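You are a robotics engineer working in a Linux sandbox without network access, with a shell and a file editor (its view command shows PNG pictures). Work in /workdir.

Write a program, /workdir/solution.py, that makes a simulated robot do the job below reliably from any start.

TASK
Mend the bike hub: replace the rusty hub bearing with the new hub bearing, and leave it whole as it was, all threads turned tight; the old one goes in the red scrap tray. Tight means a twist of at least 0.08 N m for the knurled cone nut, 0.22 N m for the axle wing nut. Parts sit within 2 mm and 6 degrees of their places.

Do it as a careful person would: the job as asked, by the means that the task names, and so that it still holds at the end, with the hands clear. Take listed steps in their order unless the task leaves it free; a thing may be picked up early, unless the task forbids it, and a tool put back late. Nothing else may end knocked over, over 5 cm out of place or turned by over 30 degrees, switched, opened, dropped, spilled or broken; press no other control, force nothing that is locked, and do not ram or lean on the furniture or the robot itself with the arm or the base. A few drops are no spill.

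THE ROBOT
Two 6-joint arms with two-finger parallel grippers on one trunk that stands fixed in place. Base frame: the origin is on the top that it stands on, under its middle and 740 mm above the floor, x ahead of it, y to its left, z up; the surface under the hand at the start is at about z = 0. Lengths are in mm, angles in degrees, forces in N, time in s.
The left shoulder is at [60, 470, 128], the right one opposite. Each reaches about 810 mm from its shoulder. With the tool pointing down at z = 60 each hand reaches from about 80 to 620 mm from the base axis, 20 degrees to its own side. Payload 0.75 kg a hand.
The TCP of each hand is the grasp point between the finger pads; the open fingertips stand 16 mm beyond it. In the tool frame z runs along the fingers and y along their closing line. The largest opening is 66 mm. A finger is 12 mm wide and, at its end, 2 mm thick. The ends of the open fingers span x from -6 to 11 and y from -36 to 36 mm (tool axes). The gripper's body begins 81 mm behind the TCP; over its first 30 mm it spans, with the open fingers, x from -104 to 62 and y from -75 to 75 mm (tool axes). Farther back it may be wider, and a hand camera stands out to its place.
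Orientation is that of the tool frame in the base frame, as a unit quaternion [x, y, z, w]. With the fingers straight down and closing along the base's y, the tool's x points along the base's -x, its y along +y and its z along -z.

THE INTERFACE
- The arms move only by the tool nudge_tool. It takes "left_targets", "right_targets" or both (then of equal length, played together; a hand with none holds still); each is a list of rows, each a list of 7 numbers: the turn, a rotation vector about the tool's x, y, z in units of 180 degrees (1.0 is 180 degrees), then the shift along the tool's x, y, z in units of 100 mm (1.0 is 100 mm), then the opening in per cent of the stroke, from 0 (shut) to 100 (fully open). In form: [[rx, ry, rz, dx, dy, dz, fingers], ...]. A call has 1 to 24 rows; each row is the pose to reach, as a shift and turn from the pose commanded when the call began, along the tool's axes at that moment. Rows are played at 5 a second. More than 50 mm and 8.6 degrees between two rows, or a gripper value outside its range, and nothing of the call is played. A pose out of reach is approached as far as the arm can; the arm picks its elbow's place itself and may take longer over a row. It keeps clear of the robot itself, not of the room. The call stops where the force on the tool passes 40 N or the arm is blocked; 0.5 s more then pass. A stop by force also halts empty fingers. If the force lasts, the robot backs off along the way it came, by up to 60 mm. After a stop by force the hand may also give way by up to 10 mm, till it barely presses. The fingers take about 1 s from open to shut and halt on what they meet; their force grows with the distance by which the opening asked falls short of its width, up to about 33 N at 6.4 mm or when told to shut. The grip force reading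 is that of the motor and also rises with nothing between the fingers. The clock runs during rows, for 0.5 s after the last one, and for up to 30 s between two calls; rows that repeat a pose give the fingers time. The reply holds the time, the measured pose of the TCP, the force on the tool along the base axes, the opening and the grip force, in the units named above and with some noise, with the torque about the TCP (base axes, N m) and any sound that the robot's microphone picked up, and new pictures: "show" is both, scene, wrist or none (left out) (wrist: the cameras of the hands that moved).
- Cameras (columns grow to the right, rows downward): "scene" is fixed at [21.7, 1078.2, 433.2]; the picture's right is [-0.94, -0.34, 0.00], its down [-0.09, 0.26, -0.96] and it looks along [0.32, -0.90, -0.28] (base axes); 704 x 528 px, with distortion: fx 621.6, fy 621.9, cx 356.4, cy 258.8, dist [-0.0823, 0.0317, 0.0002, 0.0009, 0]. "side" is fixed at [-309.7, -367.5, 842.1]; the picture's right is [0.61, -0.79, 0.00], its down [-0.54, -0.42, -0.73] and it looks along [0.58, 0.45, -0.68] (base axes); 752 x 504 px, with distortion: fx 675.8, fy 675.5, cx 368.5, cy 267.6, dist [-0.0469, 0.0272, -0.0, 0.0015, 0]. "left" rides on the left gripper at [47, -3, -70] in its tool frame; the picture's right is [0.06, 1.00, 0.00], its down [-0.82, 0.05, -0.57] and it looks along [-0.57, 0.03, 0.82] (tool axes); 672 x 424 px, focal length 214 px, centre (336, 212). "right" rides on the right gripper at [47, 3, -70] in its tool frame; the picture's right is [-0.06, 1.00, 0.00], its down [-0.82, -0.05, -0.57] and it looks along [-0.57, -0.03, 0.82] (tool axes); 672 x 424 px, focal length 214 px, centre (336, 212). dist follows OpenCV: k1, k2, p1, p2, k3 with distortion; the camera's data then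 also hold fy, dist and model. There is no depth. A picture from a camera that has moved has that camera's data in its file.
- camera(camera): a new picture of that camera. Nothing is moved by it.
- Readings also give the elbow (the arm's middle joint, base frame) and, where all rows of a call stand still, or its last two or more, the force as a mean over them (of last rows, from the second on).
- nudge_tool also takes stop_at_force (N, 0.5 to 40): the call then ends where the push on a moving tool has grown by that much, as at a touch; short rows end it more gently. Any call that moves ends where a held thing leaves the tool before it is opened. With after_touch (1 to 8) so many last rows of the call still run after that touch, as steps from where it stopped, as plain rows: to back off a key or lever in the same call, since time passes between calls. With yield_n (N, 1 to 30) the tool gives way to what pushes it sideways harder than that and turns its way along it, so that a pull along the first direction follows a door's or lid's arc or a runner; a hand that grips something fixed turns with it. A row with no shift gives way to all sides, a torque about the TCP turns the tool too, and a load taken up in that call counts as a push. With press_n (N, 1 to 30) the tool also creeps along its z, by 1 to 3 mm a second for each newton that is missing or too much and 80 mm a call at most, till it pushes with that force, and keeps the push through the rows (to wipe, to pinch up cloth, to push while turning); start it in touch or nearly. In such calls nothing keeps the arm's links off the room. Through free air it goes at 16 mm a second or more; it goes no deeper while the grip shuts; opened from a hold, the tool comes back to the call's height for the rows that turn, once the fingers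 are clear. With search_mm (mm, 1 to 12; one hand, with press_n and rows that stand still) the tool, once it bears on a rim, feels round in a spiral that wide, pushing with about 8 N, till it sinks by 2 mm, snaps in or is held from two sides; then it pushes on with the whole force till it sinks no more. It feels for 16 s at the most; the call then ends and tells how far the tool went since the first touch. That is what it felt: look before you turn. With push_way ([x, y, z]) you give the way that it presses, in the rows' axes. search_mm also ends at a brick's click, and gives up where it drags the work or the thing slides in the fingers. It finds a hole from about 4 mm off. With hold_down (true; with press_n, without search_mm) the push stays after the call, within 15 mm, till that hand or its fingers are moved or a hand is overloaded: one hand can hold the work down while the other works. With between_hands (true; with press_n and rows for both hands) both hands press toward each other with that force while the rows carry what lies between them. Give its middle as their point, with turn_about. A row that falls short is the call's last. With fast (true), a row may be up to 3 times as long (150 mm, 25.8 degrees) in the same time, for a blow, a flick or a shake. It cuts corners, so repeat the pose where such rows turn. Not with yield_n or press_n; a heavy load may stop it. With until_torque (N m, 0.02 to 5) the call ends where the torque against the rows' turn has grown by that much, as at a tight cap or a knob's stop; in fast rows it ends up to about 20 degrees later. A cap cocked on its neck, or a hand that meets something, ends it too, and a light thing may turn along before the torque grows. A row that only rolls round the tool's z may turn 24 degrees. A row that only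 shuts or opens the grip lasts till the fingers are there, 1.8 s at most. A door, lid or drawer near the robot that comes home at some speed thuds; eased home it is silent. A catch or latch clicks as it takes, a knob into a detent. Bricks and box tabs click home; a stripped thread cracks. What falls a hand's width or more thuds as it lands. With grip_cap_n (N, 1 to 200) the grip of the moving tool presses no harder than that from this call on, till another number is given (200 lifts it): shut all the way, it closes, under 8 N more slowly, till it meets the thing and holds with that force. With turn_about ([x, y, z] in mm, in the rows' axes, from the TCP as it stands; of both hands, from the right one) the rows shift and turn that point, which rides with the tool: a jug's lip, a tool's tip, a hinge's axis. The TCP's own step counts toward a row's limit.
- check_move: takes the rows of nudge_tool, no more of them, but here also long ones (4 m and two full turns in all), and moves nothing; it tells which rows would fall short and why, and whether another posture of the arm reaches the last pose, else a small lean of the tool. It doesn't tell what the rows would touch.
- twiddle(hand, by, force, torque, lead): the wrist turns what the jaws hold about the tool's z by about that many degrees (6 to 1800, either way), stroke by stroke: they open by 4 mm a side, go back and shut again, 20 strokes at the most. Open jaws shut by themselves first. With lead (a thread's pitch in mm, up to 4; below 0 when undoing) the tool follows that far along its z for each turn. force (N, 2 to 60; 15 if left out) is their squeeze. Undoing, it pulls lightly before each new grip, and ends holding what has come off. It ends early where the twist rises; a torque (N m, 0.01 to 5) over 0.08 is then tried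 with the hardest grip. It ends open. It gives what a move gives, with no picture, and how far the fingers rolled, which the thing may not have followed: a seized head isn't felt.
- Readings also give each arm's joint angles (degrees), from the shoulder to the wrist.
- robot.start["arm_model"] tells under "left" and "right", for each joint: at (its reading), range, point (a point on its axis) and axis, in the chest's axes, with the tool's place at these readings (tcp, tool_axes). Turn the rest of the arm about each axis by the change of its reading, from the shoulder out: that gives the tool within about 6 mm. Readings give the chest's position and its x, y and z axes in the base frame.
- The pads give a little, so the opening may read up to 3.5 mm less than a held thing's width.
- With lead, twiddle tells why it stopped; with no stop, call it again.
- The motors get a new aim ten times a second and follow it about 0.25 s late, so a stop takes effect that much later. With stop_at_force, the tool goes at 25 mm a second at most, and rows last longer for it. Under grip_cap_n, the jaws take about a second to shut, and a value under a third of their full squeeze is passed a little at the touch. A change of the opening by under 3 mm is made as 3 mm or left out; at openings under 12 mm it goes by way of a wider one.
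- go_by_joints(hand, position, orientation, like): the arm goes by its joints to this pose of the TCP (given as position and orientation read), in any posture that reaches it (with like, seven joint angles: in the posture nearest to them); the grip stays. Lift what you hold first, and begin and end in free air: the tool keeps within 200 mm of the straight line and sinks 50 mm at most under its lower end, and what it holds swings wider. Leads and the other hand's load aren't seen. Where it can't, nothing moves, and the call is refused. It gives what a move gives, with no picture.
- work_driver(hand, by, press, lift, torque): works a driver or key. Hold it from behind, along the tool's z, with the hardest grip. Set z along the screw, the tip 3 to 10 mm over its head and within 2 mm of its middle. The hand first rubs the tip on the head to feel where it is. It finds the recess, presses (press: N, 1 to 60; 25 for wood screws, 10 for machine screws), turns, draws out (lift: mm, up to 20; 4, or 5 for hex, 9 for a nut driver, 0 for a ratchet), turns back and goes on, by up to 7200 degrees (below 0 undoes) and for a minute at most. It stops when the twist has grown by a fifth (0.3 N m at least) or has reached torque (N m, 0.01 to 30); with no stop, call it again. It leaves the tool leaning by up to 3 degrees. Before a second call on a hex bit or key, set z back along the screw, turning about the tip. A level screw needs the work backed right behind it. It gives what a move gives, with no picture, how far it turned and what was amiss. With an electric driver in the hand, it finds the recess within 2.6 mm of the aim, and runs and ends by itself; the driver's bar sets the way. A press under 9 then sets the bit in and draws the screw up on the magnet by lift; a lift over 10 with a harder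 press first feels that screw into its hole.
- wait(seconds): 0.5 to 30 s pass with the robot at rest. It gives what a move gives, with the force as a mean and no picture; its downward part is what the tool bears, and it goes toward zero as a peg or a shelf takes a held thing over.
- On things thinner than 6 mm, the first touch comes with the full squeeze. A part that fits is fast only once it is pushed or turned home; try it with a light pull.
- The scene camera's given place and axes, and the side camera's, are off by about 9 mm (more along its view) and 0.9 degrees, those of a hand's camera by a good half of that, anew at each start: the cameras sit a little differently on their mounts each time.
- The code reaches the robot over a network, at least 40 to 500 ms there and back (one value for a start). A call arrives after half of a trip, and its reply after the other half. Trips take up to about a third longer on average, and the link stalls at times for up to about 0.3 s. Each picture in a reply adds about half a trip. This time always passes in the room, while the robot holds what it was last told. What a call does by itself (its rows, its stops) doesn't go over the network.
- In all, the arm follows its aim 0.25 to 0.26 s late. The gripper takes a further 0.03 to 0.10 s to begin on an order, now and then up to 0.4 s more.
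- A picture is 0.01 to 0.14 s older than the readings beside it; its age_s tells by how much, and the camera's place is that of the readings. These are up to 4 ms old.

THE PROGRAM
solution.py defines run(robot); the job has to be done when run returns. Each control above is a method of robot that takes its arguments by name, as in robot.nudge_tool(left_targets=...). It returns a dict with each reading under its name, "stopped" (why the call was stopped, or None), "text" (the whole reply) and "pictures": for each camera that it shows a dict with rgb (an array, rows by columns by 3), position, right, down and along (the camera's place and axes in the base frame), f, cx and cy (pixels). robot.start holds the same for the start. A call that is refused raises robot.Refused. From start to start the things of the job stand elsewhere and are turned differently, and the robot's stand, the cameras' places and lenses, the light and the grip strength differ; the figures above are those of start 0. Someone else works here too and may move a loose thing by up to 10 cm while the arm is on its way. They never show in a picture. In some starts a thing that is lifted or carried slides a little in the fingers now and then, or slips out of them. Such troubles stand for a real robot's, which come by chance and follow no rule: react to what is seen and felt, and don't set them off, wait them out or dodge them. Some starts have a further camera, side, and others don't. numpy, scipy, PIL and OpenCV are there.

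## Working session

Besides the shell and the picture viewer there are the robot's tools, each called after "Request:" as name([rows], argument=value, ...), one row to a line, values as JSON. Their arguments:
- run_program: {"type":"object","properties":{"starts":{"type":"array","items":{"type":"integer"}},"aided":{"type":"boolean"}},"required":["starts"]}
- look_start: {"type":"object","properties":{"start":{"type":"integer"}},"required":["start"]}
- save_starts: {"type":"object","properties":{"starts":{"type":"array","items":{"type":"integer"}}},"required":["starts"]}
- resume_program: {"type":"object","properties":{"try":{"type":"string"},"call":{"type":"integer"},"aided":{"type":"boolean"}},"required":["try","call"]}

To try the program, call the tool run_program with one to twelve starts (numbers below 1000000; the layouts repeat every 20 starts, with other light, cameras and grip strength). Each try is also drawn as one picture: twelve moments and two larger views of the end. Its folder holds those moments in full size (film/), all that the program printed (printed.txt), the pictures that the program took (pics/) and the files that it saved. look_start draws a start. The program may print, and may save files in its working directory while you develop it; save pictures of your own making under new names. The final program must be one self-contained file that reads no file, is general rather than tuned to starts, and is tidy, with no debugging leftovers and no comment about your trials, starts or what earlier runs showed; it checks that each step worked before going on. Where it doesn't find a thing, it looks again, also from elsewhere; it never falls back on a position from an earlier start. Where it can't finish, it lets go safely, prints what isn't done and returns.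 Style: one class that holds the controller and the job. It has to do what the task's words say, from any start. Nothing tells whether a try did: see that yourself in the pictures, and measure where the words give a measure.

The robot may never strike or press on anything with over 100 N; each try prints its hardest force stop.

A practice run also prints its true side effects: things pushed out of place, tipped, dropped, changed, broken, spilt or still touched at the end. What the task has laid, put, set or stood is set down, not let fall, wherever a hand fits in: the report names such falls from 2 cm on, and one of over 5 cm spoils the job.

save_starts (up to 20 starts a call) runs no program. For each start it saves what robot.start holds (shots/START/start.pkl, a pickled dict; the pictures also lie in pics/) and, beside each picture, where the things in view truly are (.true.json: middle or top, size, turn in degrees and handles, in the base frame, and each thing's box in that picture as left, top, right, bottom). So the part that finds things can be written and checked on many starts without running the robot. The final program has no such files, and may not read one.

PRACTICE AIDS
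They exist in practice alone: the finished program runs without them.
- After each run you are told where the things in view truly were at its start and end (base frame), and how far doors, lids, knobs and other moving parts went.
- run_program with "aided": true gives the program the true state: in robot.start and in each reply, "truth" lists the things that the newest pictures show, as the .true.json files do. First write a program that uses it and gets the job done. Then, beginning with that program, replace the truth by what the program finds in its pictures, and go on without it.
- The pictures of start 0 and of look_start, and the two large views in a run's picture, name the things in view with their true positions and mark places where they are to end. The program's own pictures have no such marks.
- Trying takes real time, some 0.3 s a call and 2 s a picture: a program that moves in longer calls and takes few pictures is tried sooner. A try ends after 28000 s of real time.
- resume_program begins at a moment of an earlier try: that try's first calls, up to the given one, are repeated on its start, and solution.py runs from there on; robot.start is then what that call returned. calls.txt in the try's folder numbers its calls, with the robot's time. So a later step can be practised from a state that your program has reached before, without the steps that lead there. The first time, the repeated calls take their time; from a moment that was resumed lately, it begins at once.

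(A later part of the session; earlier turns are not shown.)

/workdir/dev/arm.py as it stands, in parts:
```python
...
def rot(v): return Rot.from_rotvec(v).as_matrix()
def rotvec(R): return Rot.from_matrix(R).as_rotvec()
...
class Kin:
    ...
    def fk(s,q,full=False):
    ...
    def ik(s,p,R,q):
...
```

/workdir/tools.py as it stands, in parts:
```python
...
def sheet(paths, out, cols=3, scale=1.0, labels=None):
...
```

```bash
cd /workdir; cat > dev/vis.py <<'E'
import numpy as np, cv2
from arm import rot, rotvec
from scipy.optimize import least_squares
def pose(R=np.eye(3),p=(0,0,0)):
    T=np.eye(4); T[:3,:3]=R; T[:3,3]=p; return T
def inv(T): return pose(T[:3,:3].T,-T[:3,:3].T@T[:3,3])
def app(T,P): return np.asarray(P,float)@T[:3,:3].T+T[:3,3]
def campose(p): 
    R=np.array([p['right'],p['down'],p['along']]).T; u,s,vt=np.linalg.svd(R); return pose(u@vt,p['position'])
def ring(r,n=48,ph=0,c=(0,0)):
    a=np.arange(n)*2*np.pi/n+ph; return np.c_[c[0]+r*np.cos(a),c[1]+r*np.sin(a)]
def rect(a,b,c=(0,0)): return np.array([[a,b],[-a,b],[-a,-b],[a,-b]],float)+c
def teeth(n,r0,r1,w0,w1,ph):
    P=[]
    for k in range(n):
        a=ph+2*np.pi*k/n
        for r,w in ((r0,-w0),(r1,-w1),(r1,w1),(r0,w0)): P.append([r*np.cos(a+w*2*np.pi/n),r*np.sin(a+w*2*np.pi/n)])
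    return np.array(P)
class Solid:
    def __init__(s,outline,z0,z1,use='',top=None,hole=0,sub=1):
        s.lo=outline; s.hi=outline if top is None else top; s.z0=z0; s.z1=z1; s.use=use; s.hole=hole; s.sub=sub
        s.c=outline.mean(0); s.tab=[]
        for o in (s.lo,s.hi):
            d=s.dense(o,8)[0]-s.c; s.tab.append((np.arctan2(d[:,1],d[:,0]),np.hypot(*d.T)))
    @staticmethod
    def dense(o,n):
        e=np.roll(o,-1,0)-o; t=np.arange(n)/n
        return (o[:,None]+e[:,None]*t[None,:,None]).reshape(-1,2),np.repeat(e,n,0)
    def edges(s,eye):
        P=[];T=[]
        for k,o,z in (('t',s.hi,s.z1),('b',s.lo,s.z0),('h',ring(s.hole,24) if s.hole else None,s.z1)):
            if k in s.use:
                n=s.sub if k!='h' else 1
                p,t=s.dense(o,n); p=p+t/n/2
                if len(o)==48 or k=='h': p=s.c+(p-s.c)/np.cos(np.pi/len(o))
                P.append(np.c_[p,np.full(len(p),z)]); T.append(np.c_[t,np.zeros(len(p))])
        if 's' in s.use:
            r0,r1=s.tab[0][1].max(),s.tab[1][1].max(); k=(r1-r0)/(s.z1-s.z0); d=eye[:2]-s.c
            a=np.arctan2(d[1],d[0]); b=np.arccos(np.clip((r0+k*(eye[2]-s.z0))/np.hypot(*d),-1,1))
            t=(np.arange(s.sub*4)+.5)/(s.sub*4)
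            for u in (a+b,a-b):
                e=np.array([np.cos(u),np.sin(u),0]); A=np.r_[s.c,s.z0]+r0*e; B=np.r_[s.c,s.z1]+r1*e
                P.append(A+(B-A)*t[:,None]); T.append(np.tile(B-A,(len(t),1)))
        return P,T
    def hides(s,P,eye,grow=-0.35):
        z=np.linspace(s.z0+.05,s.z1-.05,int((s.z1-s.z0)/2)+2)
        t=(z[None]-P[:,2:3])/(eye[2]-P[:,2:3]+1e-9)
        Q=P[:,None,:2]+t[...,None]*(eye[:2]-P[:,None,:2])-s.c
        a=np.arctan2(Q[...,1],Q[...,0]); r=np.hypot(Q[...,0],Q[...,1]); w=(z-s.z0)/(s.z1-s.z0)
        R=np.interp(a,*s.tab[0],period=2*np.pi)*(1-w)+np.interp(a,*s.tab[1],period=2*np.pi)*w
        return ((t>0)&(t<1)&(r<R+grow)&((r>s.hole-grow)|(s.hole==0))).any(1)
def edges(solids,eye):
    P=[];T=[];I=[]
    for i,s in enumerate(solids):
        p,t=s.edges(eye); P+=p;T+=t; I+=[np.full(len(x),i) for x in p]
    T=np.vstack(T); return np.vstack(P),T/np.linalg.norm(T,axis=1)[:,None],np.concatenate(I)
def proj(Q,f=214.,c=(335.5,211.5)): return Q[...,:2]/Q[...,2:]*f+c
def features(rgb):
    l=np.log(rgb.astype(np.float32)+12); m=l.mean(2,keepdims=True)
    return cv2.GaussianBlur((l-m)*2.0+m*0.6,(0,0),0.6)
def profiles(F,uv,n,S,step=0.5):
    s=np.arange(-S,S+.01,step); t=np.c_[-n[:,1],n[:,0]]; acc=0
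    ss=np.r_[s[0]-step,s,s[-1]+step]
    for o in (-0.8,0,0.8):
        X=(uv[:,None]+n[:,None]*ss[None,:,None]+o*t[:,None]).astype(np.float32)
        acc=acc+cv2.remap(F,X[...,0],X[...,1],cv2.INTER_CUBIC,borderMode=cv2.BORDER_REPLICATE)/3
    return s,np.linalg.norm(acc[:,2:]-acc[:,:-2],axis=2)/(2*step)
def sample(solids,T,mask=None):
    """T: object in camera frame"""
    eye=inv(T)[:3,3]; P,D,I=edges(solids,eye); ok=np.ones(len(P),bool)
    for s in solids: ok&=~s.hides(P,eye)
    Q=app(T,P); uv=proj(Q); t=proj(app(T,P+D*.1))-uv; L=np.linalg.norm(t,axis=1); n=np.c_[t[:,1],-t[:,0]]/L[:,None]
    ok&=(Q[:,2]>10)&(uv[:,0]>4)&(uv[:,0]<667)&(uv[:,1]>4)&(uv[:,1]<419)
    if mask is not None: ok[ok]&=~mask[uv[ok,1].astype(int),uv[ok,0].astype(int)]
    return P,uv,n,ok,I
def fit(F,solids,T,sig_t,sig_r,pivot,mask=None,ranges=(10,5,3,2)):
    T0=T.copy(); x=np.zeros(6); pv=np.array(pivot,float); prior=1/np.r_[[sig_t]*3,[np.radians(sig_r)]*3]**2
    def mk(x): return T0@pose(rot(x[3:]),x[:3]+pv-rot(x[3:])@pv)
    for S in ranges:
        T=mk(x); P,uv,n,ok,I=sample(solids,T,mask); P,uv,n=P[ok],uv[ok],n[ok]
        Jm=np.stack([((proj(app(mk(x+np.eye(6)[k]*1e-4),P))-uv)*n).sum(1)/1e-4 for k in range(6)],1)
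        s,g=profiles(F,uv,n,S); g=g**2/(g**2+0.15**2)*g/(g.max(1,keepdims=True)+1e-6)
        d=np.zeros(6)
        for sg in np.geomspace(S*.6,max(S*.2,.6),8):
            w=g**2*np.exp(-.5*((s[None]-(Jm@d)[:,None])/sg)**2); tot=w.sum(1)+1e-9; m=(w*s).sum(1)/tot; c=tot/(tot+0.5)/(sg*1.5)**2
            H=Jm.T@(Jm*c[:,None])+np.diag(prior); d=np.linalg.solve(H,Jm.T@(c*m)-prior*x)
        x=x+d
    T=mk(x); P,uv,n,ok,I=sample(solids,T,mask)
    s,g=profiles(F,uv,n,2,0.25); k=np.clip(g.argmax(1),1,len(s)-2); r=np.arange(len(k)); a,b,c=g[r,k-1],g[r,k],g[r,k+1]
    off=s[k]+np.clip(0.25*.5*(a-c)/(a-2*b+c-1e-9),-.25,.25)
    good=ok&(np.abs(off)<1.5)&(b>0.06)
    return T,dict(uv=uv,n=n,ok=ok,good=good,off=off,I=I,cov=np.linalg.inv(H),x=x,strength=b)
def draw(rgb,infos,scale=5,pad=15,box=None):
    if isinstance(infos,dict): infos=[infos]
    u=np.vstack([i['uv'][i['ok']] for i in infos]); x0,y0=np.maximum(u.min(0)-pad,0).astype(int); x1,y1=(u.max(0)+pad).astype(int)
    if box: x0,y0,x1,y1=box
    im=cv2.resize(np.ascontiguousarray(rgb[y0:y1,x0:x1,::-1]),None,fx=scale,fy=scale,interpolation=cv2.INTER_CUBIC)
    for i in infos:
        for p,g in zip(i['uv'][i['ok']],i.get('good',i['ok'])[i['ok']]):
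            cv2.circle(im,tuple(np.round(((p-[x0,y0]+.5)*scale-.5)*4).astype(int)),5,(0,255,255) if g else (255,0,255),-1,cv2.LINE_AA,2)
    return im
E
cat > dev/model0.py <<'E'
from vis import *
P0=dict(px=34.6,py=54.6,pz=8,bx=23,by=43.3,bz=13.4,br=6.3,kx=19,ky=27.5,kz=33,tn0=28.5,tn1=34.5,w0=.33,w1=.06,tz0=117,tz1=120,bossr=21.5,cr=19.5,cz=131.5,kr=15,sr=10.5,wr0=8.5,wr1=7,wz=166,wh=4,fz=68.5,fr=27,tph=0.0)
def stand(p):
    S=[Solid(rect(p['px'],p['py']),0,p['pz'],'tb',sub=20),Solid(rect(p['kx'],p['ky']),p['pz'],p['kz'],'t',sub=6)]
    for a in (-1,1):
        for b in (-1,1): S.append(Solid(ring(p['br'],6,0,(a*p['bx'],b*p['by'])),p['pz'],p['bz'],'t',sub=2))
    return S
def hub(p):
    return stand(p)+[Solid(ring(p['fr']),p['fz']-3.5,p['fz'],'t'),Solid(ring(14),p['fz'],110),Solid(ring(27),110,114),
      Solid(teeth(16,p['tn0'],p['tn1'],p['w0'],p['w1'],p['tph']),p['tz0'],p['tz1'],'t',sub=2),Solid(ring(p['bossr']),p['tz1'],129),
      Solid(ring(p['cr']),129,p['cz'],'t'),Solid(ring(p['kr']),p['cz'],144),Solid(ring(p['sr']),144,156,'bs'),
      Solid(ring(p['wr0']),156,p['wz'],'th',top=ring(p['wr1']),hole=p['wh']),Solid(rect(2.2,23),162,175)]
E
cat > tmp/t1.py <<'E'
import sys; sys.path.insert(0,'dev'); sys.path.insert(0,'.')
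from arm import *; from model0 import *; from tools import sheet
L=pickle.load(open('runs/003_start0/log.pkl','rb'))
ims=[]
for i in (6,11,18,19,14,10):
    p=L[i]['pics']['left']; C=campose(p); C[:3,3]+=np.array([3,3,-5.5])-[260,100,0]; C[:3,:3]=rot(np.radians([2.7,.2,-1]))@C[:3,:3]
    F=features(p['rgb']); t=time.time()
    T,info=fit(F,hub(P0),inv(C),8,2,(0,0,100)); print(i,time.time()-t,info['x']*[1,1,1,57,57,57],info['good'].sum(),info['ok'].sum())
    ims.append(draw(p['rgb'],info,4))
sheet(ims,'tmp/a.png',3)
E
python3 tmp/t1.py
```

```text
6 0.047193288803100586 [ 3.06 -2.13  1.05 -0.38 -0.47 -0.19] 261 294
11 0.047411203384399414 [ 6.9   2.3   3.71 -1.73 -0.81  0.93] 291 360
18 0.05875062942504883 [-9.16 -1.25  0.58  0.47 -0.38 -0.83] 321 368
19 0.04619288444519043 [ 1.19  1.25  2.38  0.32 -0.52 -0.03] 266 297
14 0.04624223709106445 [-2.49 -5.5   2.31 -0.24  0.16 -0.14] 277 295
10 0.04639458656311035 [-0.45  1.68  3.32 -0.81 -0.62 -0.16] 276 358
```

View /workdir/tmp/a.png

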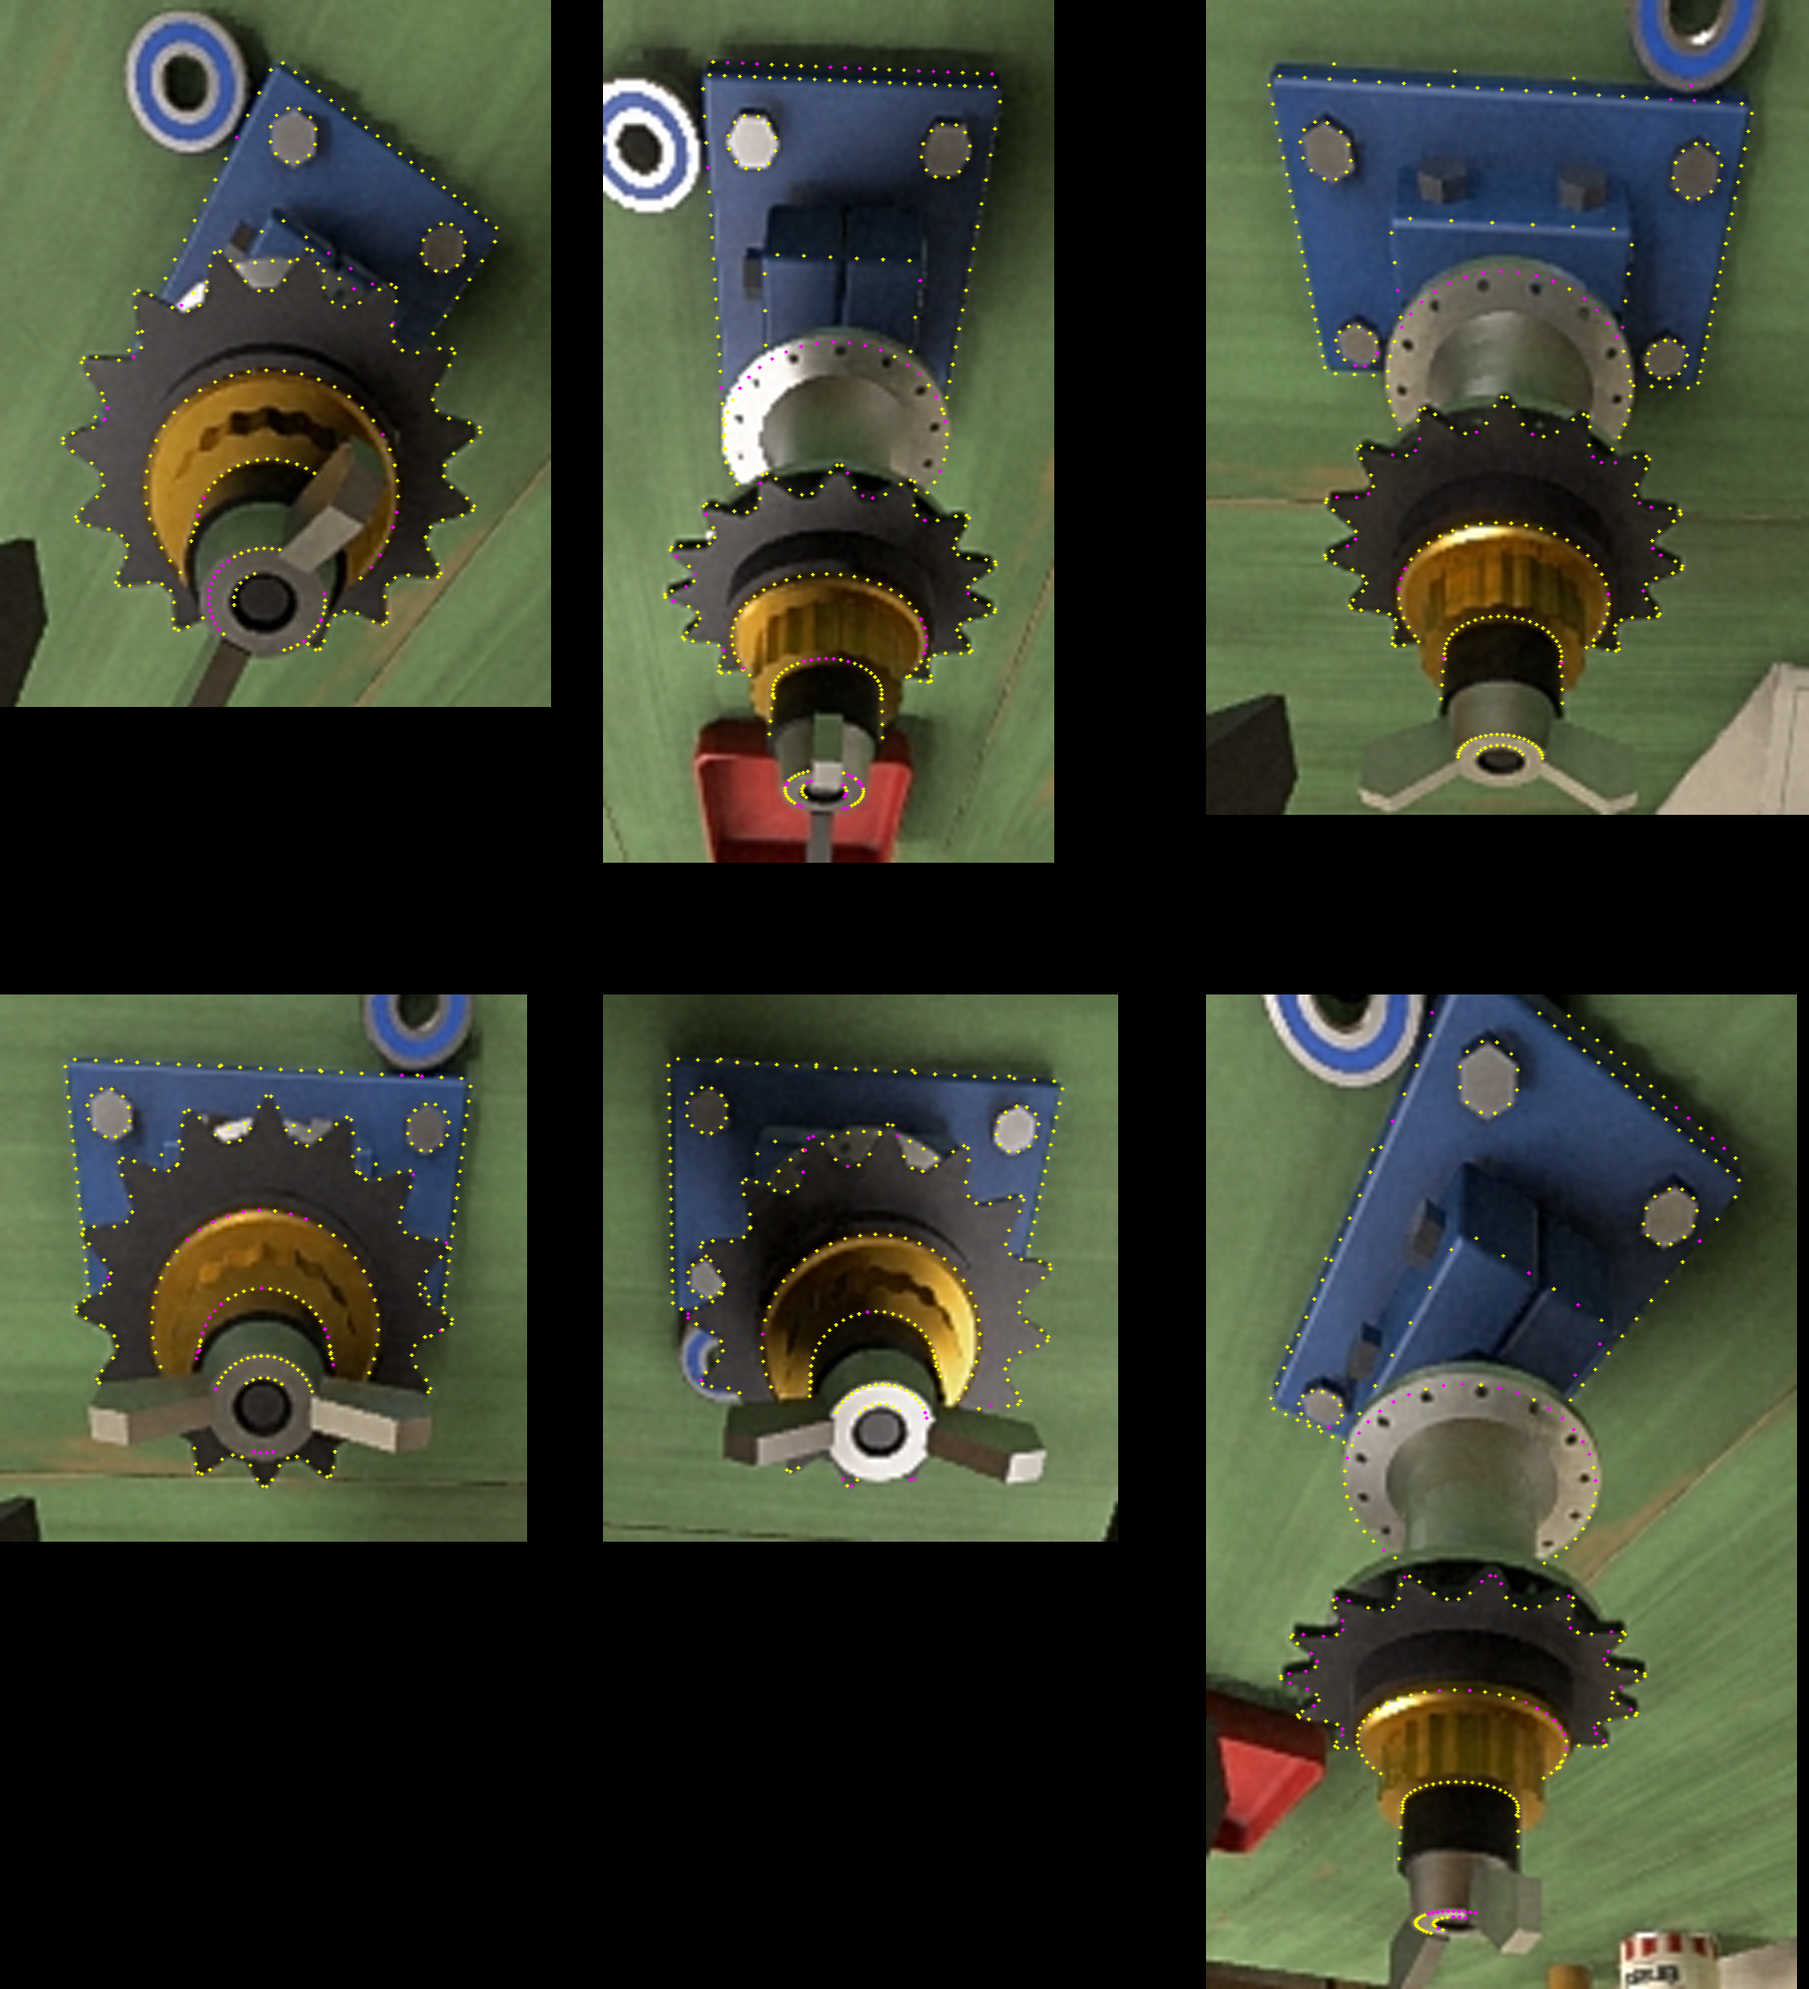

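```bash
cd /workdir; cat > dev/ba.py <<'E'
from vis import *
from arm import *
def bundle(views,p,free,iters=4,prior=None,verbose=True):
    """views: list of dict(F, T, model(p)->solids, mask)"""
    p=dict(p)
    for it in range(iters):
        A=np.zeros((len(free),)*2); b=np.zeros(len(free)); tot=[]
        for v in views:
            S=v['model'](p); T,info=fit(v['F'],S,v['T'],v.get('st',3),v.get('sr',1),v.get('pivot',(0,0,100)),v.get('mask'),ranges=(3,2)); v['T']=T; v['info']=info
            g=info['good']; n=info['n'][g]; uv=info['uv'][g]; eye=inv(T)[:3,3]; P=edges(S,eye)[0][g]
            Jp=np.stack([((proj(app(T@pose(rot(d[3:]),d[:3]),P))-uv)*n).sum(1)/1e-4 for d in np.eye(6)*1e-4],1)
            Js=[]
            for k in free:
                q=dict(p); q[k]+=1e-3; Js.append(((proj(app(T,edges(v['model'](q),eye)[0][g]))-uv)*n).sum(1)/1e-3)
            Js=np.stack(Js,1); r=info['off'][g]; w=1/(1+(r/.5)**2)*np.minimum(info['strength'][g]/.2,1)
            Hpp=Jp.T@(Jp*w[:,None])+np.diag(v.get('reg',np.zeros(6))); Hps=Jp.T@(Js*w[:,None]); K=np.linalg.solve(Hpp,Hps)
            A+=Js.T@(Js*w[:,None])-Hps.T@K; b+=Js.T@(w*r)-K.T@(Jp.T@(w*r)); tot.append(r)
        d=np.linalg.solve(A+np.eye(len(free))*2,b)
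        for k,x in zip(free,d): p[k]+=x
        if verbose: print(it,np.concatenate(tot).std().round(3),{k:round(float(p[k]),2) for k in free})
    return p
E
cat > tmp/t2.py <<'E'
import sys; sys.path.insert(0,'dev'); sys.path.insert(0,'.')
from arm import *; from model0 import *; from tools import sheet; from ba import *
L=pickle.load(open('runs/003_start0/log.pkl','rb'))
V=[]
P0['fz']=65
for i in range(5,57):
    p=L[i]['pics']['left']; C=campose(p); C[:3,3]+=np.array([3,3,-5.5])-[260,100,0]; C[:3,:3]=rot(np.radians([2.7,.2,-1]))@C[:3,:3]
    F=features(p['rgb'])
    T,info=fit(F,hub(P0),inv(C),8,2,(0,0,100),ranges=(16,8,4,3)); V.append(dict(F=F,T=T,model=hub,i=i))
p=bundle(V[:20],P0,'px py pz bx by bz br kx ky kz tn0 tn1 w0 w1 tz1 cr cz sr wr1 wz wh fz fr'.split(),iters=6)
pickle.dump(p,open('tmp/p.pkl','wb'))
out=[]
for v in V:
    T,info=fit(v['F'],hub(p),v['T'],3,1,(0,0,100),ranges=(3,2,2)); C=inv(T); C[:3,3]+=[260,100,0]; Cr=campose(L[v['i']]['pics']['left'])
    out.append((v['i'],C))
    print(v['i'],np.array(L[v['i']]['r']['left_joint angles'])[J],'dC',C[:3,3]-Cr[:3,3],'drot',np.degrees(rotvec(C[:3,:3]@Cr[:3,:3].T)),info['good'].sum(),info['ok'].sum())
pickle.dump(out,open('tmp/c.pkl','wb'))
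E
python3 tmp/t2.py
```

```text
0 0.664 {'px': 34.87, 'py': 54.68, 'pz': 7.42, 'bx': 22.9, 'by': 42.96, 'bz': 12.88, 'br': 6.27, 'kx': 19.3, 'ky': 27.41, 'kz': 33.17, 'tn0': 28.91, 'tn1': 34.48, 'w0': 0.35, 'w1': 0.06, 'tz1': 119.64, 'cr': 19.64, 'cz': 131.04, 'sr': 10.45, 'wr1': 7.51, 'wz': 166.16, 'wh': 3.92, 'fz': 64.99, 'fr': 27.56}
1 0.562 {'px': 35.0, 'py': 54.7, 'pz': 6.8, 'bx': 22.87, 'by': 42.85, 'bz': 12.41, 'br': 6.26, 'kx': 19.43, 'ky': 27.28, 'kz': 33.11, 'tn0': 29.03, 'tn1': 34.41, 'w0': 0.35, 'w1': 0.07, 'tz1': 119.32, 'cr': 19.67, 'cz': 130.69, 'sr': 10.41, 'wr1': 7.71, 'wz': 166.14, 'wh': 3.93, 'fz': 64.84, 'fr': 27.75}
2 0.524 {'px': 35.08, 'py': 54.67, 'pz': 6.13, 'bx': 22.85, 'by': 42.77, 'bz': 11.98, 'br': 6.26, 'kx': 19.49, 'ky': 27.14, 'kz': 32.97, 'tn0': 29.02, 'tn1': 34.32, 'w0': 0.36, 'w1': 0.07, 'tz1': 119.03, 'cr': 19.63, 'cz': 130.36, 'sr': 10.38, 'wr1': 7.75, 'wz': 165.95, 'wh': 3.91, 'fz': 64.59, 'fr': 27.79}
3 0.515 {'px': 35.17, 'py': 54.72, 'pz': 5.32, 'bx': 22.85, 'by': 42.76, 'bz': 11.61, 'br': 6.25, 'kx': 19.49, 'ky': 27.11, 'kz': 32.85, 'tn0': 29.0, 'tn1': 34.25, 'w0': 0.36, 'w1': 0.07, 'tz1': 118.8, 'cr': 19.59, 'cz': 130.13, 'sr': 10.35, 'wr1': 7.74, 'wz': 165.79, 'wh': 3.9, 'fz': 64.31, 'fr': 27.79}
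4 0.508 {'px': 35.29, 'py': 54.79, 'pz': 4.4, 'bx': 22.87, 'by': 42.77, 'bz': 11.24, 'br': 6.25, 'kx': 19.53, 'ky': 27.13, 'kz': 32.77, 'tn0': 28.96, 'tn1': 34.19, 'w0': 0.36, 'w1': 0.07, 'tz1': 118.61, 'cr': 19.54, 'cz': 129.94, 'sr': 10.33, 'wr1': 7.73, 'wz': 165.65, 'wh': 3.89, 'fz': 64.06, 'fr': 27.79}
5 0.497 {'px': 35.39, 'py': 54.91, 'pz': 3.6, 'bx': 22.89, 'by': 42.82, 'bz': 10.81, 'br': 6.26, 'kx': 19.59, 'ky': 27.19, 'kz': 32.67, 'tn0': 28.94, 'tn1': 34.15, 'w0': 0.36, 'w1': 0.07, 'tz1': 118.47, 'cr': 19.51, 'cz': 129.81, 'sr': 10.32, 'wr1': 7.72, 'wz': 165.6, 'wh': 3.9, 'fz': 63.84, 'fr': 27.8}
5 [61.6 13.3 71.5 -0.2 96.2  1.6] dC [ 2.04  4.71 -7.48] drot [ 2.93  0.94 -0.8 ] 305 330
6 [61.6 13.  79.6 -0.2 88.4  1.7] dC [ 1.92  4.54 -6.71] drot [ 2.96  0.98 -0.95] 290 309
7 [61.5 18.1 71.1 -0.2 91.   1.6] dC [ 1.25  5.77 -6.93] drot [ 2.67  0.81 -0.94] 266 283
8 [61.7  7.5 87.1 -0.2 86.3  1.8] dC [ 3.24  3.22 -6.24] drot [ 3.31  1.17 -1.13] 311 327
9 [ 62.1  -7.9 105.3  -1.   63.2   2.5] dC [ 5.35 -0.13 -7.35] drot [ 3.89  1.18 -1.1 ] 327 339
10 [ 62.6 -20.  125.2  -2.5  40.3   3.9] dC [ 6.13 -4.49 -4.39] drot [ 4.89  1.54 -0.83] 307 343
11 [ 48.5 -10.8 109.5  18.2  63.3 -47.1] dC [ 0.52 -3.59 -5.19] drot [ 4.65  1.07 -1.99] 301 356
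12 [ 41.9   1.2  93.7  24.6  80.4 -81.3] dC [-2.2  -0.27 -6.82] drot [ 3.63  0.42 -2.47] 314 351
13 [ 61.5  11.4  76.5  -0.2  91.8 -88.2] dC [-8.94 -0.69 -2.09] drot [ 4.84 -2.49 -0.78] 185 305
14 [  61.5   11.8   76.    -0.2   92.3 -118.4] dC [ 4.29  7.82 -9.13] drot [ 2.98 -0.21 -0.76] 280 293
15 [  46.9   31.4   51.1   19.4  113.7 -127.5] dC [-4.57  7.46 -6.25] drot [ 2.69 -0.74 -1.39] 319 360
16 [ 61.7  13.   75.9  -0.2  91.8 -58.5] dC [ 2.16  6.72 -7.57] drot [ 3.28  0.32 -0.91] 304 324
17 [ 75.8  -8.9 107.5 -19.6  65.2  51.5] dC [12.3  -0.11 -6.73] drot [ 3.34  1.14 -0.32] 343 361
18 [ 81.5   2.9  93.9 -25.2  80.5  85.2] dC [14.75  3.52 -6.45] drot [ 2.24  1.   -0.12] 330 358
19 [61.7 11.8 76.3 -0.1 91.8 61.7] dC [ 3.77  2.83 -8.75] drot [ 2.36  0.89 -1.  ] 273 296
20 [ 61.7  11.8  76.1   0.   92.2 106.6] dC [  5.64   3.15 -10.37] drot [ 2.18  0.5  -1.04] 273 305
21 [ 78.4  25.5  59.  -21.9 108.6 118.7] dC [12.32  9.98 -5.96] drot [ 1.2   0.81 -0.16] 299 320
22 [ 61.7  12.8  75.9  -0.1  91.9 151.6] dC [  6.38   5.   -11.39] drot [ 2.16  0.06 -1.05] 290 323
23 [61.7 12.7 76.   0.  92.  61.8] dC [ 3.78  3.15 -8.81] drot [ 2.31  0.93 -0.95] 260 286
24 [61.7 12.7 76.  -0.2 92.5  2. ] dC [ 2.19  4.54 -7.06] drot [ 2.91  0.94 -0.9 ] 302 319
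25 [61.7 12.7 75.7 -0.1 92.5  1.8] dC [ 2.17  4.51 -7.1 ] drot [ 2.92  0.97 -0.87] 307 323
26 [61.6 12.7 75.7 -0.1 92.5  1.7] dC [ 2.24  4.44 -7.31] drot [ 2.95  0.93 -0.89] 300 321
27 [61.4 12.6 75.6 -0.1 92.5  1.5] dC [ 2.02  4.32 -7.16] drot [ 2.98  0.93 -0.86] 298 319
28 [61.3 12.6 75.6 -0.1 92.5  1.4] dC [ 1.94  4.25 -7.27] drot [ 2.96  0.89 -0.83] 307 320
29 [61.1 12.6 75.3 -0.1 92.6  1.2] dC [ 1.87  4.47 -7.09] drot [ 2.95  0.93 -0.85] 301 323
30 [61.  12.6 75.3 -0.1 92.7  1.1] dC [ 1.89  4.52 -7.04] drot [ 2.93  0.93 -0.86] 299 322
31 [61.  12.6 75.2 -0.1 92.7  1.1] dC [ 1.91  4.32 -7.15] drot [ 2.92  0.91 -0.86] 299 322
32 [61.  12.7 75.2 -0.1 92.7  1.1] dC [ 2.01  4.27 -7.29] drot [ 2.94  0.93 -0.86] 304 324
33 [61.  12.7 75.1 -0.1 92.7  1.1] dC [ 2.05  4.31 -7.25] drot [ 2.95  0.94 -0.87] 304 326
34 [61.  12.7 75.1 -0.1 92.7  1.2] dC [ 2.05  4.34 -7.25] drot [ 2.93  0.94 -0.87] 303 324
35 [61.2 12.7 75.1 -0.1 92.7  1.4] dC [ 1.75  4.43 -7.33] drot [ 2.97  0.93 -0.85] 301 324
36 [61.4 12.7 75.3 -0.1 92.7  1.6] dC [ 1.92  4.42 -7.37] drot [ 2.98  0.91 -0.85] 298 321
37 [61.6 12.6 75.3 -0.1 92.7  1.8] dC [ 2.09  4.39 -7.27] drot [ 2.93  0.91 -0.83] 296 323
38 [61.7 12.6 75.6 -0.1 92.7  1.9] dC [ 2.2   4.69 -7.16] drot [ 2.91  0.93 -0.84] 309 323
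39 [61.8 12.6 75.6 -0.1 92.7  1.9] dC [ 2.22  4.64 -7.15] drot [ 2.91  0.95 -0.94] 305 324
40 [61.9 12.6 75.6 -0.1 92.7  2.1] dC [ 2.26  4.55 -7.14] drot [ 2.93  0.95 -0.89] 303 321
41 [61.9 12.6 75.8 -0.1 92.7  2.1] dC [ 2.32  4.61 -7.17] drot [ 2.92  0.98 -0.89] 303 322
42 [61.9 12.4 76.3 -0.1 92.5  2.1] dC [ 2.37  4.73 -7.32] drot [ 2.95  0.97 -0.9 ] 304 323
43 [61.9 12.4 76.3 -0.1 92.5  2.1] dC [ 2.24  4.67 -7.25] drot [ 2.95  0.96 -0.86] 307 324
44 [61.9 12.3 76.3 -0.1 92.5  2.1] dC [ 2.26  4.67 -7.3 ] drot [ 2.95  0.96 -0.88] 310 324
45 [61.9 12.1 76.7 -0.1 92.4  2.1] dC [ 2.41  4.29 -7.08] drot [ 2.98  0.95 -0.9 ] 309 324
46 [61.8 11.5 77.5 -0.2 91.9  1.9] dC [ 2.6   4.25 -7.19] drot [ 3.04  0.98 -0.86] 307 325
47 [61.8 11.5 77.6 -0.2 91.9  1.9] dC [ 2.59  4.35 -7.01] drot [ 3.03  0.98 -0.88] 307 325
48 [61.8 11.5 77.6 -0.2 91.9  1.9] dC [ 2.53  4.34 -7.05] drot [ 3.04  0.97 -0.86] 308 325
49 [61.8 11.5 77.4 -0.2 91.9  1.9] dC [ 2.47  4.21 -7.14] drot [ 2.98  0.97 -0.89] 301 325
50 [61.8 11.4 77.3 -0.2 91.9  1.9] dC [ 2.46  4.21 -7.18] drot [ 2.99  0.97 -0.87] 307 325
51 [61.8 11.4 77.  -0.2 91.9  1.9] dC [ 2.22  4.15 -6.9 ] drot [ 2.98  0.93 -0.83] 308 325
52 [62.  11.5 76.7 -0.2 92.1  2.1] dC [ 2.56  3.94 -7.21] drot [ 3.01  0.99 -0.92] 314 327
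53 [62.  11.6 76.4 -0.2 92.1  2.1] dC [ 2.39  4.24 -7.32] drot [ 2.98  0.93 -0.89] 313 327
54 [62.1 11.7 76.3 -0.2 92.1  2.2] dC [ 2.66  4.44 -7.16] drot [ 2.96  0.94 -0.92] 310 328
55 [62.3 11.9 76.1 -0.2 92.2  2.4] dC [ 2.19  4.56 -7.33] drot [ 2.94  0.95 -0.87] 315 326
56 [62.3 12.1 75.6 -0.2 92.4  2.4] dC [ 2.78  4.41 -7.43] drot [ 2.96  0.96 -0.89] 293 320
```

```bash
cd /workdir; python3 - <<'E'
import re
s=open('dev/vis.py').read()
s=s.replace("""                P.append(np.c_[p,np.full(len(p),z)]); T.append(np.c_[t,np.zeros(len(p))])
""","""                P.append(np.c_[p,np.full(len(p),z)]); T.append(np.c_[t,np.zeros(len(p))])
                k_=(s.tab[1][1].max()-s.tab[0][1].max())/(s.z1-s.z0)
                facing=((eye[:2]-p)*np.c_[t[:,1],-t[:,0]]).sum(1)/np.linalg.norm(t,axis=1)-k_*(eye[2]-z)>0
                K.append(facing if k=='b' else ~facing if (k=='t' and 'o' in s.use) else np.ones(len(p),bool))
""").replace("""        P=[];T=[]
        for k,o,z""","""        P=[];T=[];K=[]
        for k,o,z""").replace("T.append(np.tile(B-A,(len(t),1)))\n        return P,T","T.append(np.tile(B-A,(len(t),1))); K.append(np.ones(len(t),bool))\n        return P,T,K")
s=s.replace("P=[];T=[];I=[]","P=[];T=[];I=[];K=[]").replace("p,t=s.edges(eye); P+=p;T+=t;","p,t,k=s.edges(eye); P+=p;T+=t;K+=k;").replace("np.concatenate(I)\n","np.concatenate(I),np.concatenate(K)\n")
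s=s.replace("P,D,I=edges(solids,eye); ok=np.ones(len(P),bool)","P,D,I,ok=edges(solids,eye)").replace("s.hides(P,eye)","s.hides(P,eye)")
s=s.replace("def hides(s,P,eye,grow=-0.35):","def hides(s,P,eye,grow=-0.35):")
s=s.replace("d=s.dense(o,8)[0]-s.c","d=s.dense(o,max(1,256//len(o)))[0]-s.c")
open('dev/vis.py','w').write(s)
s=open('dev/model0.py').read()
s=s.replace("0,p['pz'],'tb',sub=20","0,p['pz'],'tbo',sub=20").replace("p['tz1'],'t',sub=2","p['tz1'],'tbo',sub=2").replace("p['cz'],'t')","p['cz'],'tbo')").replace("p['fz'],'t')","p['fz'],'tbo')").replace("fz=68.5","fz=66")
open('dev/model0.py','w').write(s)
s=open('tmp/t2.py').read()
s=s.replace("'px py pz bx","'px py tph bx").replace("range(5,57)","range(5,25)").replace("P0['fz']=65","")
s=s.replace("    F=features(p['rgb'])\n","    F=features(p['rgb'])\n    if i==13: C[:3,3]+=[0,4,-3]\n")
open('tmp/t2.py','w').write(s)
E
python3 tmp/t2.py
cat > tmp/t3.py <<'E'
import sys; sys.path.insert(0,'dev'); sys.path.insert(0,'.')
from arm import *; from model0 import *
L=pickle.load(open('runs/003_start0/log.pkl','rb')); out=pickle.load(open('tmp/c.pkl','rb'))
k=Kin(pickle.load(open('/workdir/shots/0/start.pkl','rb'))['arm_model']['left'])
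CAM=pose(np.array([[0.06,0.998,0],[-0.817,0.049,-0.574],[-0.574,0.034,0.818]]).T,[47,-3,-70]); u,s_,vt=np.linalg.svd(CAM[:3,:3]); CAM[:3,:3]=u@vt
D=[]
for i,C in out:
    Cr=campose(L[i]['pics']['left']); Tt=Cr@inv(CAM); q0=np.radians(np.array(L[i]['r']['left_joint angles'])[J]); q=k.ik(Tt[:3,3],Tt[:3,:3],q0); D.append((q,C)); print(np.degrees(q-q0))
def torque(q):
    P,R,Jm,pts=k.fk(q,True); ax=Jm[3:].T; g=np.array([0,0,-9.81e-3])
    ms=[(1,0.8,(pts[1]+pts[2])/2),(2,0.7,(pts[2]+pts[4])/2),(5,0.9,P-R[:,2]*120)]
    return np.array([sum(np.cross(c-pts[j],m*g)@ax[j] for l,m,c in ms if l>=j) for j in range(6)])
tau=[torque(q) for q,C in D]; print(np.array(tau))
def f(x,mode):
    r=[]
    for (q,C),t in zip(D,tau):
        P,R=k.fk(q+np.radians(x[:6]+x[6:12]*t*('c' in mode)+x[18:24]*np.tanh(t/0.05)*('b' in mode))); E=pose(R,P+x[24:27]*('p' in mode))@CAM@pose(rot(np.radians(x[15:18])),x[12:15])
        r+=list(app(E,app(inv(C),[260,100,150]))-[260,100,150])+list(np.degrees(rotvec(E[:3,:3]@C[:3,:3].T))*3)
    return np.r_[r,x[:12]*.05,x[12:15]*.02,x[15:]*.1]
for mode in ('','c','cp','cb','cbp'):
    s=least_squares(f,np.zeros(27),args=(mode,)); print(mode,s.x,s.fun[:-27].reshape(-1,6).std(0))
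print(s.fun[:-27].reshape(-1,6))
E
python3 tmp/t3.py
```

```text
0 0.594 {'px': 34.84, 'py': 54.71, 'tph': 0.0, 'bx': 23.01, 'by': 43.07, 'bz': 13.07, 'br': 6.29, 'kx': 19.4, 'ky': 27.41, 'kz': 33.15, 'tn0': 29.07, 'tn1': 34.59, 'w0': 0.34, 'w1': 0.06, 'tz1': 119.8, 'cr': 19.72, 'cz': 131.19, 'sr': 10.56, 'wr1': 7.67, 'wz': 166.02, 'wh': 3.98, 'fz': 66.17, 'fr': 27.56}
1 0.465 {'px': 34.94, 'py': 54.75, 'tph': 0.0, 'bx': 23.01, 'by': 43.02, 'bz': 12.93, 'br': 6.29, 'kx': 19.58, 'ky': 27.31, 'kz': 33.15, 'tn0': 29.27, 'tn1': 34.67, 'w0': 0.35, 'w1': 0.06, 'tz1': 119.66, 'cr': 19.81, 'cz': 130.93, 'sr': 10.58, 'wr1': 7.88, 'wz': 166.06, 'wh': 4.0, 'fz': 66.16, 'fr': 27.79}
2 0.448 {'px': 34.98, 'py': 54.77, 'tph': 0.0, 'bx': 23.01, 'by': 43.01, 'bz': 12.86, 'br': 6.29, 'kx': 19.67, 'ky': 27.24, 'kz': 33.17, 'tn0': 29.35, 'tn1': 34.71, 'w0': 0.35, 'w1': 0.06, 'tz1': 119.6, 'cr': 19.84, 'cz': 130.73, 'sr': 10.59, 'wr1': 7.94, 'wz': 166.08, 'wh': 4.02, 'fz': 66.12, 'fr': 27.87}
3 0.442 {'px': 35.01, 'py': 54.8, 'tph': 0.0, 'bx': 23.02, 'by': 43.03, 'bz': 12.83, 'br': 6.3, 'kx': 19.75, 'ky': 27.22, 'kz': 33.23, 'tn0': 29.38, 'tn1': 34.74, 'w0': 0.35, 'w1': 0.06, 'tz1': 119.59, 'cr': 19.85, 'cz': 130.54, 'sr': 10.6, 'wr1': 7.97, 'wz': 166.09, 'wh': 4.02, 'fz': 66.08, 'fr': 27.91}
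4 0.439 {'px': 35.03, 'py': 54.81, 'tph': 0.0, 'bx': 23.03, 'by': 43.04, 'bz': 12.82, 'br': 6.29, 'kx': 19.79, 'ky': 27.21, 'kz': 33.28, 'tn0': 29.4, 'tn1': 34.75, 'w0': 0.35, 'w1': 0.06, 'tz1': 119.6, 'cr': 19.85, 'cz': 130.43, 'sr': 10.6, 'wr1': 7.97, 'wz': 166.11, 'wh': 4.02, 'fz': 66.06, 'fr': 27.93}
5 0.442 {'px': 35.04, 'py': 54.81, 'tph': 0.0, 'bx': 23.03, 'by': 43.04, 'bz': 12.8, 'br': 6.3, 'kx': 19.82, 'ky': 27.19, 'kz': 33.33, 'tn0': 29.41, 'tn1': 34.76, 'w0': 0.35, 'w1': 0.06, 'tz1': 119.59, 'cr': 19.84, 'cz': 130.35, 'sr': 10.59, 'wr1': 7.98, 'wz': 166.12, 'wh': 4.02, 'fz': 66.03, 'fr': 27.93}
5 [61.6 13.3 71.5 -0.2 96.2  1.6] dC [ 0.89  6.71 -3.82] drot [ 2.55  0.72 -0.72] 289 318
6 [61.6 13.  79.6 -0.2 88.4  1.7] dC [ 0.77  6.47 -3.77] drot [ 2.54  0.72 -0.87] 280 300
7 [61.5 18.1 71.1 -0.2 91.   1.6] dC [ 0.76  6.57 -3.77] drot [ 2.5   0.68 -0.88] 279 293
8 [61.7  7.5 87.1 -0.2 86.3  1.8] dC [ 1.22  6.53 -3.65] drot [ 2.6   0.73 -1.03] 297 312
9 [ 62.1  -7.9 105.3  -1.   63.2   2.5] dC [ 2.45  5.04 -5.86] drot [ 2.79  0.56 -1.05] 302 320
10 [ 62.6 -20.  125.2  -2.5  40.3   3.9] dC [ 3.49  2.91 -7.31] drot [ 2.83  0.51 -1.26] 283 329
11 [ 48.5 -10.8 109.5  18.2  63.3 -47.1] dC [ 0.    4.42 -6.05] drot [ 2.73  0.98 -1.87] 295 338
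12 [ 41.9   1.2  93.7  24.6  80.4 -81.3] dC [ 0.68  5.81 -6.54] drot [ 2.38  1.05 -2.35] 298 330
13 [ 61.5  11.4  76.5  -0.2  91.8 -88.2] dC [ 5.14  8.98 -5.47] drot [ 2.87  0.41 -0.97] 297 314
14 [  61.5   11.8   76.    -0.2   92.3 -118.4] dC [ 6.81  8.37 -5.94] drot [ 2.87  0.28 -0.77] 292 306
15 [  46.9   31.4   51.1   19.4  113.7 -127.5] dC [ 2.06  7.9  -5.58] drot [ 2.5   0.53 -1.56] 324 360
16 [ 61.7  13.   75.9  -0.2  91.8 -58.5] dC [ 3.56  8.99 -4.31] drot [ 2.82  0.62 -0.94] 290 307
17 [ 75.8  -8.9 107.5 -19.6  65.2  51.5] dC [ 6.7   4.1  -5.93] drot [ 2.47 -0.02 -0.47] 329 347
18 [ 81.5   2.9  93.9 -25.2  80.5  85.2] dC [ 8.34  3.68 -5.14] drot [ 2.21 -0.23 -0.1 ] 336 359
19 [61.7 11.8 76.3 -0.1 91.8 61.7] dC [ 1.74  2.9  -5.37] drot [ 2.34  0.48 -0.94] 281 303
20 [ 61.7  11.8  76.1   0.   92.2 106.6] dC [ 4.51  1.88 -7.05] drot [ 2.43  0.26 -0.99] 272 304
21 [ 78.4  25.5  59.  -21.9 108.6 118.7] dC [ 7.96  4.54 -4.55] drot [ 2.24 -0.07  0.03] 286 309
22 [ 61.7  12.8  75.9  -0.1  91.9 151.6] dC [ 7.04  2.95 -8.11] drot [ 2.57  0.2  -1.01] 284 315
23 [61.7 12.7 76.   0.  92.  61.8] dC [ 1.78  3.13 -5.45] drot [ 2.31  0.52 -0.92] 274 297
24 [61.7 12.7 76.  -0.2 92.5  2. ] dC [ 0.97  6.57 -3.72] drot [ 2.51  0.69 -0.81] 286 307
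[-0.1   0.02  0.02  0.02 -0.16 -0.11]
[-0.15 -0.    0.07  0.   -0.17 -0.21]
[-0.1  -0.05  0.1   0.02 -0.2  -0.18]
[-0.16  0.03 -0.03  0.01 -0.09 -0.17]
[-0.17 -0.01  0.09  0.   -0.22 -0.19]
[-0.23  0.03  0.07  0.25 -0.27 -0.31]
[-0.17  0.12 -0.06  0.16 -0.07 -0.32]
[-0.11  0.08 -0.15  0.05  0.04 -0.2 ]
[-0.13  0.11 -0.06  0.09 -0.08 -0.2 ]
[-0.11  0.12 -0.03  0.08 -0.14 -0.13]
[-0.05  0.21 -0.26  0.03  0.08 -0.14]
[-0.19 -0.01  0.    0.04 -0.08 -0.17]
[-0.12 -0.07  0.08  0.02 -0.24 -0.09]
[-0.12 -0.09  0.09 -0.08 -0.14 -0.09]
[-0.15 -0.01  0.11 -0.02 -0.17 -0.19]
[-0.1   0.07 -0.02 -0.04 -0.12 -0.13]
[-0.06  0.04  0.04 -0.09 -0.1  -0.08]
[-0.09  0.09 -0.06  0.01 -0.04 -0.14]
[-0.1   0.02  0.04 -0.   -0.06 -0.15]
[-0.13 -0.05  0.02  0.04 -0.18 -0.17]
[[ 0.    6.15  3.65  0.   -0.01 -0.  ]
 [ 0.    6.13  3.66  0.   -0.01 -0.  ]
 [ 0.    6.61  3.68  0.   -0.    0.  ]
 [ 0.    5.59  3.66  0.   -0.01 -0.  ]
 [ 0.    4.23  3.88  0.01  0.24  0.  ]
 [ 0.    3.04  3.95  0.02  0.4   0.  ]
 [ 0.    3.92  3.86 -0.2   0.2   0.  ]
 [ 0.    5.03  3.73 -0.29  0.05  0.  ]
 [ 0.    6.    3.68  0.    0.01  0.  ]
 [ 0.    6.04  3.68  0.    0.   -0.  ]
 [ 0.    7.53  3.45 -0.21 -0.18  0.  ]
 [ 0.    6.13  3.67  0.   -0.01 -0.  ]
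 [ 0.    4.08  3.84  0.21  0.18  0.  ]
 [ 0.    5.15  3.7   0.29  0.02  0.  ]
 [ 0.    6.02  3.68  0.    0.    0.  ]
 [ 0.    6.03  3.68 -0.   -0.    0.  ]
 [ 0.    7.09  3.5   0.25 -0.14  0.  ]
 [ 0.    6.12  3.67  0.   -0.01  0.  ]
 [ 0.    6.1   3.67 -0.   -0.01  0.  ]
 [ 0.    6.09  3.66  0.   -0.01 -0.  ]]
 [-0.54  0.52 -0.71 -1.01  2.62 -1.1  -0.    0.   -0.   -0.   -0.    0.   -2.32 -5.15  3.64  0.24 -0.59  0.02  0.    0.    0.    0.    0.    0.    0.    0.    0.  ] [0.44 0.43 0.68 0.57 0.6  0.29]
c [-0.53  0.63 -4.04 -1.01  2.76 -1.1  -0.   -0.01  0.85 -0.11 -0.25  0.31 -2.29 -5.61  4.07  0.21 -0.59  0.02  0.    0.    0.    0.    0.    0.    0.    0.    0.  ] [0.34 0.37 0.35 0.64 0.55 0.33]
cp [ 0.4  -0.17 -2.85 -0.95  2.45 -0.37  0.    0.05  0.76  0.87  0.13 -0.07 -3.01 -7.36  6.    0.13 -0.37 -0.02 -0.   -0.   -0.   -0.   -0.    0.    7.4   1.03  3.75] [0.19 0.2  0.37 0.21 0.16 0.28]
cb [-0.53  0.55 -2.9  -1.01  2.75 -1.1   0.   -0.02  0.74 -0.68 -0.6   0.28 -2.28 -5.58  4.01  0.21 -0.58  0.02  0.    0.14 -0.73  0.13  0.09  1.4   0.    0.    0.  ] [0.34 0.34 0.35 0.64 0.54 0.33]
cbp [ 0.4  -0.12 -2.22 -0.95  2.45 -0.37 -0.    0.04  0.74  0.64  0.07 -0.07 -3.01 -7.35  5.98  0.13 -0.37 -0.02 -0.   -0.03 -0.56  0.05  0.02 -0.37  7.38  1.04  3.75] [0.2  0.2  0.37 0.21 0.16 0.28]
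[[-0.17 -0.37  0.27  0.02 -0.06 -0.34]
 [ 0.03  0.03  0.18  0.08 -0.03 -0.27]
 [-0.14 -0.09 -0.21  0.32  0.1  -0.09]
 [-0.06 -0.02  0.38 -0.18 -0.12  0.11]
 [-0.06 -0.18 -0.34 -0.05  0.02 -0.12]
 [ 0.5   0.24 -0.01  0.09 -0.34  0.26]
 [ 0.38 -0.1  -0.   -0.38 -0.12 -0.28]
 [-0.   -0.61  0.32  0.29 -0.25  0.61]
 [ 0.01  0.18  0.76  0.33  0.06  0.22]
 [-0.08  0.1   0.15  0.28 -0.04 -0.39]
 [ 0.17 -0.    0.17  0.07 -0.02 -0.33]
 [-0.17  0.14  0.57  0.25 -0.1   0.11]
 [-0.27  0.12 -0.28  0.27 -0.33  0.45]
 [-0.24  0.12 -0.32  0.23 -0.41  0.1 ]
 [ 0.13  0.13 -0.33 -0.03 -0.03  0.11]
 [-0.1   0.04 -0.32 -0.27 -0.15  0.27]
 [ 0.16  0.09 -0.95 -0.21 -0.19 -0.26]
 [ 0.01  0.19  0.01 -0.14 -0.49  0.24]
 [ 0.1  -0.   -0.17  0.03 -0.14  0.02]
 [-0.25 -0.03  0.11  0.18  0.03 -0.26]]
```

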